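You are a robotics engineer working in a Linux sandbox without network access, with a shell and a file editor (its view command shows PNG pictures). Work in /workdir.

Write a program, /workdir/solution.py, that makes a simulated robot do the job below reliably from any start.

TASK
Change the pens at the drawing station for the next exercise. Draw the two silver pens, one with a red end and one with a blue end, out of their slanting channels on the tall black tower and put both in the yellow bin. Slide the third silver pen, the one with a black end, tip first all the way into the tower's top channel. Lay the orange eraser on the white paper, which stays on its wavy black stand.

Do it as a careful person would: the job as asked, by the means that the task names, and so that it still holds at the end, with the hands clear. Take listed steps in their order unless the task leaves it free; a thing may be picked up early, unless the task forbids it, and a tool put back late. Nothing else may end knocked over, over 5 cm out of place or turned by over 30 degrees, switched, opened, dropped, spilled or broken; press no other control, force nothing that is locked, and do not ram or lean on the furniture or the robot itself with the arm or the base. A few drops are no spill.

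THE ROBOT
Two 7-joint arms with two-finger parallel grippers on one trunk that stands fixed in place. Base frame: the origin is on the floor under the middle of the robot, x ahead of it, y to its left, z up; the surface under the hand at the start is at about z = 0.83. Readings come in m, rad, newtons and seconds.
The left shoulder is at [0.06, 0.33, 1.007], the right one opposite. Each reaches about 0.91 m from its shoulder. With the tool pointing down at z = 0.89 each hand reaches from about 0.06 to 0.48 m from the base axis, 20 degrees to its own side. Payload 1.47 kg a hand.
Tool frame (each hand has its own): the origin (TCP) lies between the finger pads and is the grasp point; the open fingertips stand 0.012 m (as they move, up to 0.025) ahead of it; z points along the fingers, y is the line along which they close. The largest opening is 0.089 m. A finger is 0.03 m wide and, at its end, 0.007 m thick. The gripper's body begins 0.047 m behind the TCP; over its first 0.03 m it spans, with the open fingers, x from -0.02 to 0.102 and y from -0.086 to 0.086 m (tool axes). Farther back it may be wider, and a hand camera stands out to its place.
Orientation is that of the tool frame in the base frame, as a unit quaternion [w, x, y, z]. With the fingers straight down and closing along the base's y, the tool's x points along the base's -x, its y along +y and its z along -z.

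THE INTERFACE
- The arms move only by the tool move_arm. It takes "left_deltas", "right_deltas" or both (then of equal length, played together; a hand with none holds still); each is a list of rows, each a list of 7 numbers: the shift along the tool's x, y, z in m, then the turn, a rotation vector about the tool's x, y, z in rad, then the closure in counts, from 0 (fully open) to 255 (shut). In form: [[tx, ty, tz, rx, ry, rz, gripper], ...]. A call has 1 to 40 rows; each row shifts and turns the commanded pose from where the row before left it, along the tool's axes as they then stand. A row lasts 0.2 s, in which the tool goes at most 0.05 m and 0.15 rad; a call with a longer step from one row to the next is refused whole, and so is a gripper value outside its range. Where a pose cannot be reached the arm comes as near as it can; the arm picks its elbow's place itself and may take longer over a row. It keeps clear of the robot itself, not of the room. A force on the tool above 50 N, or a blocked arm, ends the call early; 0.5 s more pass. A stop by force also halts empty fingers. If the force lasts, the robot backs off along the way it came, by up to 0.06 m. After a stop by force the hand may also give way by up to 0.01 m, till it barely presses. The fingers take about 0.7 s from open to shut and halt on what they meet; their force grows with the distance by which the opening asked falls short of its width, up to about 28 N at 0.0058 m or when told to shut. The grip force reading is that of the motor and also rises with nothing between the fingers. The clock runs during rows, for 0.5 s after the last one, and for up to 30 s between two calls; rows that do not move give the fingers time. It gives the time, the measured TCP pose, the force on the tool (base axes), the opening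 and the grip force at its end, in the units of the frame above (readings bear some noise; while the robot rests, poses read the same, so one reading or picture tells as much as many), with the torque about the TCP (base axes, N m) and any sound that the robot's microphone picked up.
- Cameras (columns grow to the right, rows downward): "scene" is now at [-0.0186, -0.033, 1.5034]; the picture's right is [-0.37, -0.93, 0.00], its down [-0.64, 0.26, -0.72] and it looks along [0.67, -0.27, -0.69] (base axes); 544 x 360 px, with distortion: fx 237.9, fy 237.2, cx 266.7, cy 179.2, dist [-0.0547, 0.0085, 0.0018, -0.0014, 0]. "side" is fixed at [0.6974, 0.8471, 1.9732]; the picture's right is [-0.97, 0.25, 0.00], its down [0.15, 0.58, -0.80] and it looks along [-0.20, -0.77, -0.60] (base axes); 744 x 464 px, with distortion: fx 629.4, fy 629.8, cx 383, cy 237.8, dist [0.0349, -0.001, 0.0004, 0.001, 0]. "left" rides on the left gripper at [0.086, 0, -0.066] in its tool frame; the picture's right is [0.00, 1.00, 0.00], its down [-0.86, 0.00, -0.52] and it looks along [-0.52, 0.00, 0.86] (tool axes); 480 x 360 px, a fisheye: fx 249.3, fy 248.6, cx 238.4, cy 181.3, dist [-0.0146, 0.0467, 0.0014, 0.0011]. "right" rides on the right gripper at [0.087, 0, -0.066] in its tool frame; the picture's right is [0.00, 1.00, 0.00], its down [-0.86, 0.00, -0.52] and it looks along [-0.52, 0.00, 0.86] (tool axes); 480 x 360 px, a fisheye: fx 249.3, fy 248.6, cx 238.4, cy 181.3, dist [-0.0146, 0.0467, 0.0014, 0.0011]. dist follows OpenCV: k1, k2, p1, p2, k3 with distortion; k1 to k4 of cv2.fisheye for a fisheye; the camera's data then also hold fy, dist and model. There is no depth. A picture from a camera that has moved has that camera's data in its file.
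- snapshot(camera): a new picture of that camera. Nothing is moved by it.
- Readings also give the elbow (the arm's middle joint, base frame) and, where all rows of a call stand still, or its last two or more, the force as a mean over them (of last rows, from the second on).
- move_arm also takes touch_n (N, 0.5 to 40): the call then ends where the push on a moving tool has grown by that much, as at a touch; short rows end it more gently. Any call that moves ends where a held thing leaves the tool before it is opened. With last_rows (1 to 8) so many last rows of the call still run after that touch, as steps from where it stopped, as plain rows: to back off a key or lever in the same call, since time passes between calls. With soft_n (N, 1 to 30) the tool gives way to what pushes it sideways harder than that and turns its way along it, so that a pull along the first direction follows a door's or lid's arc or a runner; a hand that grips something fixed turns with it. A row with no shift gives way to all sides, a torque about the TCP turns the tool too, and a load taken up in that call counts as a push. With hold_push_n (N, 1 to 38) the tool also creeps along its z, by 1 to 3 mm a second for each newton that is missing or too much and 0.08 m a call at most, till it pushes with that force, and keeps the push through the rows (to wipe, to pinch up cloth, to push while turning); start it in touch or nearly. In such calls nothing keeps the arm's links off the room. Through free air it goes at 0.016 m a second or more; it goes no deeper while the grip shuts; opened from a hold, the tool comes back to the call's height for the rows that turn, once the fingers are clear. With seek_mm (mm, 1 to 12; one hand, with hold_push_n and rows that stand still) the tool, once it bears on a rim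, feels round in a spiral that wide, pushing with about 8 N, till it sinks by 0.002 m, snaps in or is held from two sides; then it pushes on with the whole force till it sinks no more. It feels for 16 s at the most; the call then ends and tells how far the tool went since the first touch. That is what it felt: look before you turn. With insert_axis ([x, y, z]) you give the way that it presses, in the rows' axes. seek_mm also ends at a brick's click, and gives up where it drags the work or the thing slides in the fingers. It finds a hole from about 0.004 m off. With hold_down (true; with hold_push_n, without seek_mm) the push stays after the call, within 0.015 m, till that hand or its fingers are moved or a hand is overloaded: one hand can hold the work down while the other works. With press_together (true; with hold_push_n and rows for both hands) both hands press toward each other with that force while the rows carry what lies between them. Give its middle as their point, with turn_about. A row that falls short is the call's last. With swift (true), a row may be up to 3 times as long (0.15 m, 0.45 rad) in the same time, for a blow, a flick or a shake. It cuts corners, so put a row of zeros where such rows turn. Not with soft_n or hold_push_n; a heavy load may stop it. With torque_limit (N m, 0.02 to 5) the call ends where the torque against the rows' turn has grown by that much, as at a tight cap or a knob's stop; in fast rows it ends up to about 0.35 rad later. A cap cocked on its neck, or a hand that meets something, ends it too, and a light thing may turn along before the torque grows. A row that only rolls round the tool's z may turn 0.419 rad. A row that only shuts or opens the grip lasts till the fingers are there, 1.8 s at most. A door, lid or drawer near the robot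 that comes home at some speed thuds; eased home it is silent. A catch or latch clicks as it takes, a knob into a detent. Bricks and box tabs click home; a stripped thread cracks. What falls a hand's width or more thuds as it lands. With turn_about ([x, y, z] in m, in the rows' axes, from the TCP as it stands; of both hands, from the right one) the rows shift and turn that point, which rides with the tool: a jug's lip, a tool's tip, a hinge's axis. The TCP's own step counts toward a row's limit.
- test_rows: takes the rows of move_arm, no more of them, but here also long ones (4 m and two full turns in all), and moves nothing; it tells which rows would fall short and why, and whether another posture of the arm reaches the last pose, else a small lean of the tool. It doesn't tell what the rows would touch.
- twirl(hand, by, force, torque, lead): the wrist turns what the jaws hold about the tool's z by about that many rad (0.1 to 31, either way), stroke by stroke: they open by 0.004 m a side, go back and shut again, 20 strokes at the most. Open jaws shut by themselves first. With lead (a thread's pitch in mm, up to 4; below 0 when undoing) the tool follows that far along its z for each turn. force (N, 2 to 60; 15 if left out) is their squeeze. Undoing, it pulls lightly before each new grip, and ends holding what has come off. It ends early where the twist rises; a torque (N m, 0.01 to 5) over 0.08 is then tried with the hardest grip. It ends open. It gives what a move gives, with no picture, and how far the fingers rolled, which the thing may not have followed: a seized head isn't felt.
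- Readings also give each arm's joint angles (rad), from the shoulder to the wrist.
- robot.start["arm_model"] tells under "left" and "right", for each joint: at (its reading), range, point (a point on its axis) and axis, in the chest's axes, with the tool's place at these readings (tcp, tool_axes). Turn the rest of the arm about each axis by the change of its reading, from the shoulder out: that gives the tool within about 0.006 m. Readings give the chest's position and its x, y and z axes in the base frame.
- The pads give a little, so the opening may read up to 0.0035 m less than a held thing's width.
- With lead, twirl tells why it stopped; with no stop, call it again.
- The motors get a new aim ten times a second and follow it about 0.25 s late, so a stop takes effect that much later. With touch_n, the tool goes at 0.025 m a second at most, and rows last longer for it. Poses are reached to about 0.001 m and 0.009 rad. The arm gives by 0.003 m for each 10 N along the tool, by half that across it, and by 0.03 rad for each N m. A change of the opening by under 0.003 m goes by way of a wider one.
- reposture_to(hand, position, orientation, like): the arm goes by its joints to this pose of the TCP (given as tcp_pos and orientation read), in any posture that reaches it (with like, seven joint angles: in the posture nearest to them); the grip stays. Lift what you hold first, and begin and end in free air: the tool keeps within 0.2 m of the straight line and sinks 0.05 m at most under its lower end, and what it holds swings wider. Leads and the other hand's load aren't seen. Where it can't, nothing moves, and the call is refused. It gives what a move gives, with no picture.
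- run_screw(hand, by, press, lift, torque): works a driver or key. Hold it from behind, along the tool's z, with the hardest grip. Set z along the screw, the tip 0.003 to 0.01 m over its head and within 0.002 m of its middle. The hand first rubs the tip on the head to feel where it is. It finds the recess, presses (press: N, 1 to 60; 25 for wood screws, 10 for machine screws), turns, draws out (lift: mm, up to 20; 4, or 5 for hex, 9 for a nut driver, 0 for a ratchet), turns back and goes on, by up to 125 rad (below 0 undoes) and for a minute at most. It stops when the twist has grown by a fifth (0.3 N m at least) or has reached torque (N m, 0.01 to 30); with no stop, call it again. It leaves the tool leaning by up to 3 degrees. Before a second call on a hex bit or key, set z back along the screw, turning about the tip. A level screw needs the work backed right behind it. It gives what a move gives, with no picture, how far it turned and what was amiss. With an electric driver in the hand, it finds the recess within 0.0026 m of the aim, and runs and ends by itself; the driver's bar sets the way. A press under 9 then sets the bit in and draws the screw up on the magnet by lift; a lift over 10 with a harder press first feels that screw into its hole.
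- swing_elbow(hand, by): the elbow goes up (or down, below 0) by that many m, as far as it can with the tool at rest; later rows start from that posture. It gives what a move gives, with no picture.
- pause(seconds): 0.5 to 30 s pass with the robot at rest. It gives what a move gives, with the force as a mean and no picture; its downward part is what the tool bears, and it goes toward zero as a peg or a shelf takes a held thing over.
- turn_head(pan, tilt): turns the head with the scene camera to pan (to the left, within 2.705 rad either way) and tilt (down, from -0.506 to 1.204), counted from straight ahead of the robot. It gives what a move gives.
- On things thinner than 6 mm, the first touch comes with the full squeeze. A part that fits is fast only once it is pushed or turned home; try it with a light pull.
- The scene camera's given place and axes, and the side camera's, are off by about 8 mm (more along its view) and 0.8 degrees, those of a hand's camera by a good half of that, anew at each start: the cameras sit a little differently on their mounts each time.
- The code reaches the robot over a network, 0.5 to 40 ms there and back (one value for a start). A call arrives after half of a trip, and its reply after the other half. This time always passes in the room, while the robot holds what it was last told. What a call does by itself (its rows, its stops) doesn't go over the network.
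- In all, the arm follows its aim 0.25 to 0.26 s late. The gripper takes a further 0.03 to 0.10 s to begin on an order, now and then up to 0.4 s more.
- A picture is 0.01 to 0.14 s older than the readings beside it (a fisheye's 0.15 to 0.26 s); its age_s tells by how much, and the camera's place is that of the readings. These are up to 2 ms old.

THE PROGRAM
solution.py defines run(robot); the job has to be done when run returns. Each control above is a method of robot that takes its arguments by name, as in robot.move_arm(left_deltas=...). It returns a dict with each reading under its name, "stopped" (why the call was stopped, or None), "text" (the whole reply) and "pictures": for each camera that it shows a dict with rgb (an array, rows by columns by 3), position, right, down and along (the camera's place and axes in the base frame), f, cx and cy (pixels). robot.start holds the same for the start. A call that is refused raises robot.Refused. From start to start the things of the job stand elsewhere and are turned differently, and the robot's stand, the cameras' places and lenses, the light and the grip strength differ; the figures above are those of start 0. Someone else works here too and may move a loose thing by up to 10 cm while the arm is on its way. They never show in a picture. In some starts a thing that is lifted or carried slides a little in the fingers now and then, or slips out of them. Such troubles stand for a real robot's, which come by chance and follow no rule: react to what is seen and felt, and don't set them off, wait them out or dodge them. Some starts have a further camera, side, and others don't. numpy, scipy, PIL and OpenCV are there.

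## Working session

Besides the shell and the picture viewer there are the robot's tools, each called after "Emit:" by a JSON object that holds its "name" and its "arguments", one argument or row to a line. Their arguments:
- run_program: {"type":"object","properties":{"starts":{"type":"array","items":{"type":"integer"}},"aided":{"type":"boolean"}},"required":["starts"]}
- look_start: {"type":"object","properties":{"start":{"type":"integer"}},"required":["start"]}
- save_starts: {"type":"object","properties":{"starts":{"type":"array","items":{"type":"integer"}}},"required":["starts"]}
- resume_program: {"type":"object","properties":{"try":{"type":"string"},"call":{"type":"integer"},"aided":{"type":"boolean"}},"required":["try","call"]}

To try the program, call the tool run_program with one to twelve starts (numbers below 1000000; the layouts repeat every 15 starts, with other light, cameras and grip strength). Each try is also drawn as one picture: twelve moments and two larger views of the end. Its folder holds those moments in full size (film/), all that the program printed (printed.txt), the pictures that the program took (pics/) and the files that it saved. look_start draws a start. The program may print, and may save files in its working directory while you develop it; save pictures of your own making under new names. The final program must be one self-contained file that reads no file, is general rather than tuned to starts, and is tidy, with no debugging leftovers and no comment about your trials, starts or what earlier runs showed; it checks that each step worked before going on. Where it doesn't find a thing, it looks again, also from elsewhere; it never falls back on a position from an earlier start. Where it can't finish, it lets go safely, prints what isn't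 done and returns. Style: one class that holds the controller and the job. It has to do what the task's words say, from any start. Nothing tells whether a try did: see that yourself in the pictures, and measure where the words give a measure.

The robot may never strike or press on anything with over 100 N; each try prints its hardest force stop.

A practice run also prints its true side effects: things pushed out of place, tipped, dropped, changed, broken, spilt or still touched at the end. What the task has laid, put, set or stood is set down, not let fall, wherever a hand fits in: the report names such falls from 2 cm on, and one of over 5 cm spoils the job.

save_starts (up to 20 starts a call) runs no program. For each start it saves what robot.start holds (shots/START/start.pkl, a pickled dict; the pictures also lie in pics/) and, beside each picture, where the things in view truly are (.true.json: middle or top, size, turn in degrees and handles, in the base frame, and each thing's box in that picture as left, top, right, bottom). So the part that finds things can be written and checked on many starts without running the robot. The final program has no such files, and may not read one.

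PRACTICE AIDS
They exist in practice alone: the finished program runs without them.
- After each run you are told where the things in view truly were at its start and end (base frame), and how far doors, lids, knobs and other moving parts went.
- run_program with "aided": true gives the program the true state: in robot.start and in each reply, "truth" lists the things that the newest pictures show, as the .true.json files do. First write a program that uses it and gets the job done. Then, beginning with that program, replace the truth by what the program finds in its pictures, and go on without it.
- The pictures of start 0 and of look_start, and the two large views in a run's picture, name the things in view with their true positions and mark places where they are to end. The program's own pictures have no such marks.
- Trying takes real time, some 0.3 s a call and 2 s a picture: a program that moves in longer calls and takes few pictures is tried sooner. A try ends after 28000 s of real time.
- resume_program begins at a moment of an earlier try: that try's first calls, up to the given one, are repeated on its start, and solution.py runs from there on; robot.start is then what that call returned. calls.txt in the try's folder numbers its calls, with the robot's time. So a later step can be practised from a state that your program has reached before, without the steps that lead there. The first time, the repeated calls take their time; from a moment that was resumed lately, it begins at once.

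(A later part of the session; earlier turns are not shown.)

View /workdir/runs/045_start179/film.png

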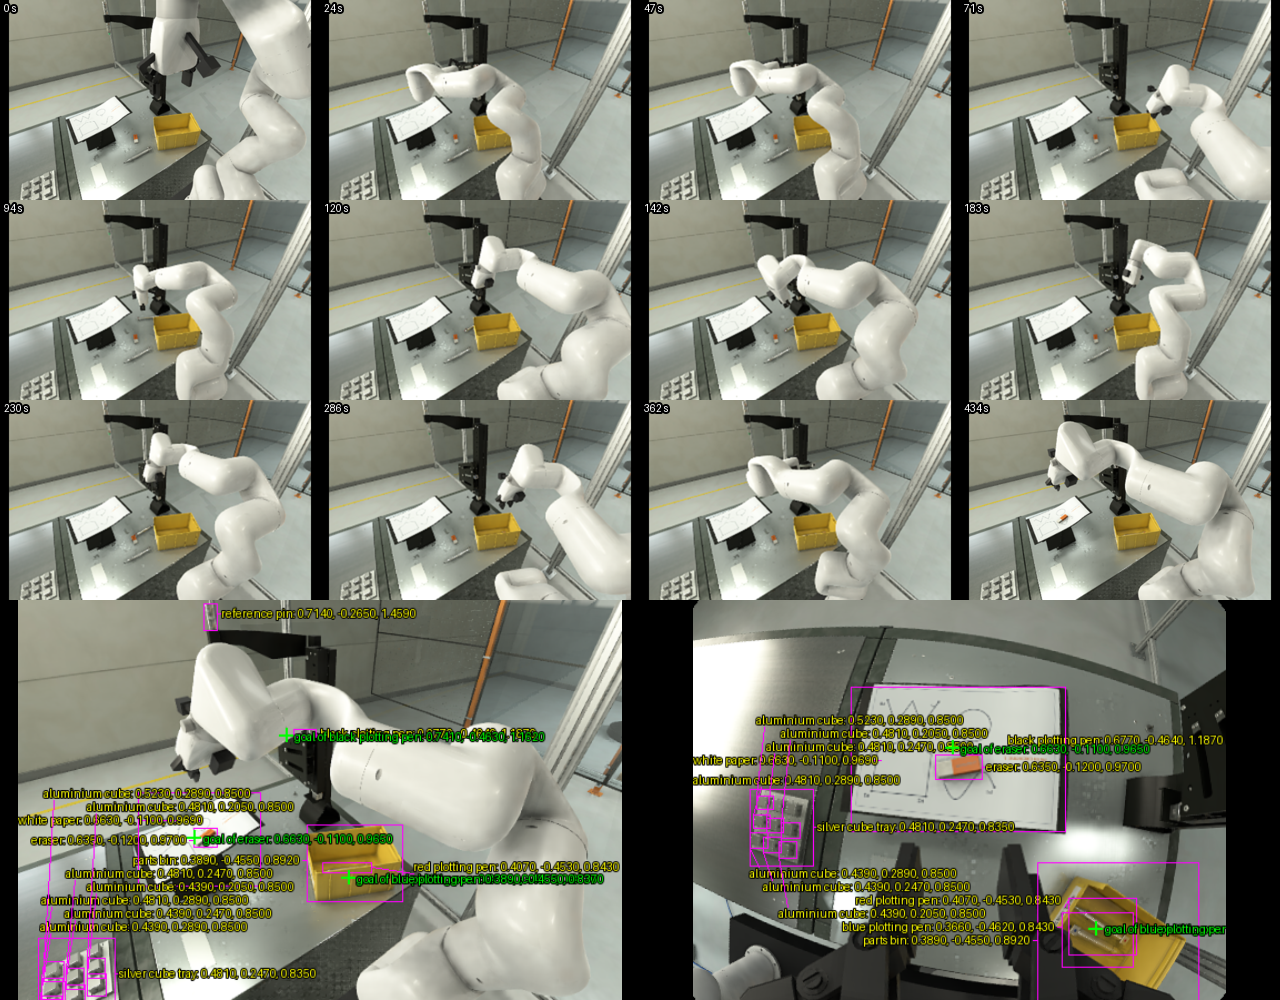

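```bash
cd /workdir && for d in runs/043_start* runs/045_start*; do cmp -s $d/solution.py solution.py && s=same || s=DIFF; echo "$d $s: $(tr '\n' '|' < $d/printed.txt)"; done
```

```text
runs/043_start161 same: Setback: the fingers did not get the black pen as planned|The job is done.|
runs/043_start162 same: The job is done.|
runs/043_start163 same: The job is done.|
runs/043_start164 same: Setback: the red pen slipped out of the fingers|Setback: the black pen slipped out of the fingers|The job is done.|
runs/043_start165 same: The job is done.|
runs/043_start166 same: Setback: the fingers did not get the black pen as planned|The job is done.|
runs/043_start167 same: The job is done.|
runs/043_start168 same: The job is done.|
runs/043_start169 same: The job is done.|
runs/043_start170 same: The job is done.|
runs/043_start171 same: Setback: the black pen slipped out of the fingers|The job is done.|
runs/043_start172 same: The job is done.|
runs/045_start173 same: The job is done.|
runs/045_start174 same: Setback: the red pen slipped out of the fingers|The job is done.|
runs/045_start175 same: Setback: the fingers did not get the eraser as planned|The job is done.|
runs/045_start176 same: The job is done.|
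runs/045_start177 same: The job is done.|
runs/045_start178 same: Setback: the red pen slipped out of the fingers|Setback: the black pen slipped out of the fingers|Setback: the fingers did not get the eraser as planned|The job is done.|
runs/045_start179 same: Setback: the red pen slipped out of the fingers|Setback: the red pen slipped out of the fingers|The job is done.|
runs/045_start180 same: Setback: the red pen slipped out of the fingers|Setback: the fingers did not get the black pen as planned|The job is done.|
runs/045_start181 same: Setback: the fingers did not get the black pen as planned|Setback: the black pen slipped out of the fingers|Setback: the eraser slipped out of the fingers|The job is done.|
runs/045_start184 same: The job is done.|
runs/045_start185 same: Setback: the fingers did not get the black pen as planned|The job is done.|
runs/045_start187 same: The job is done.|
```

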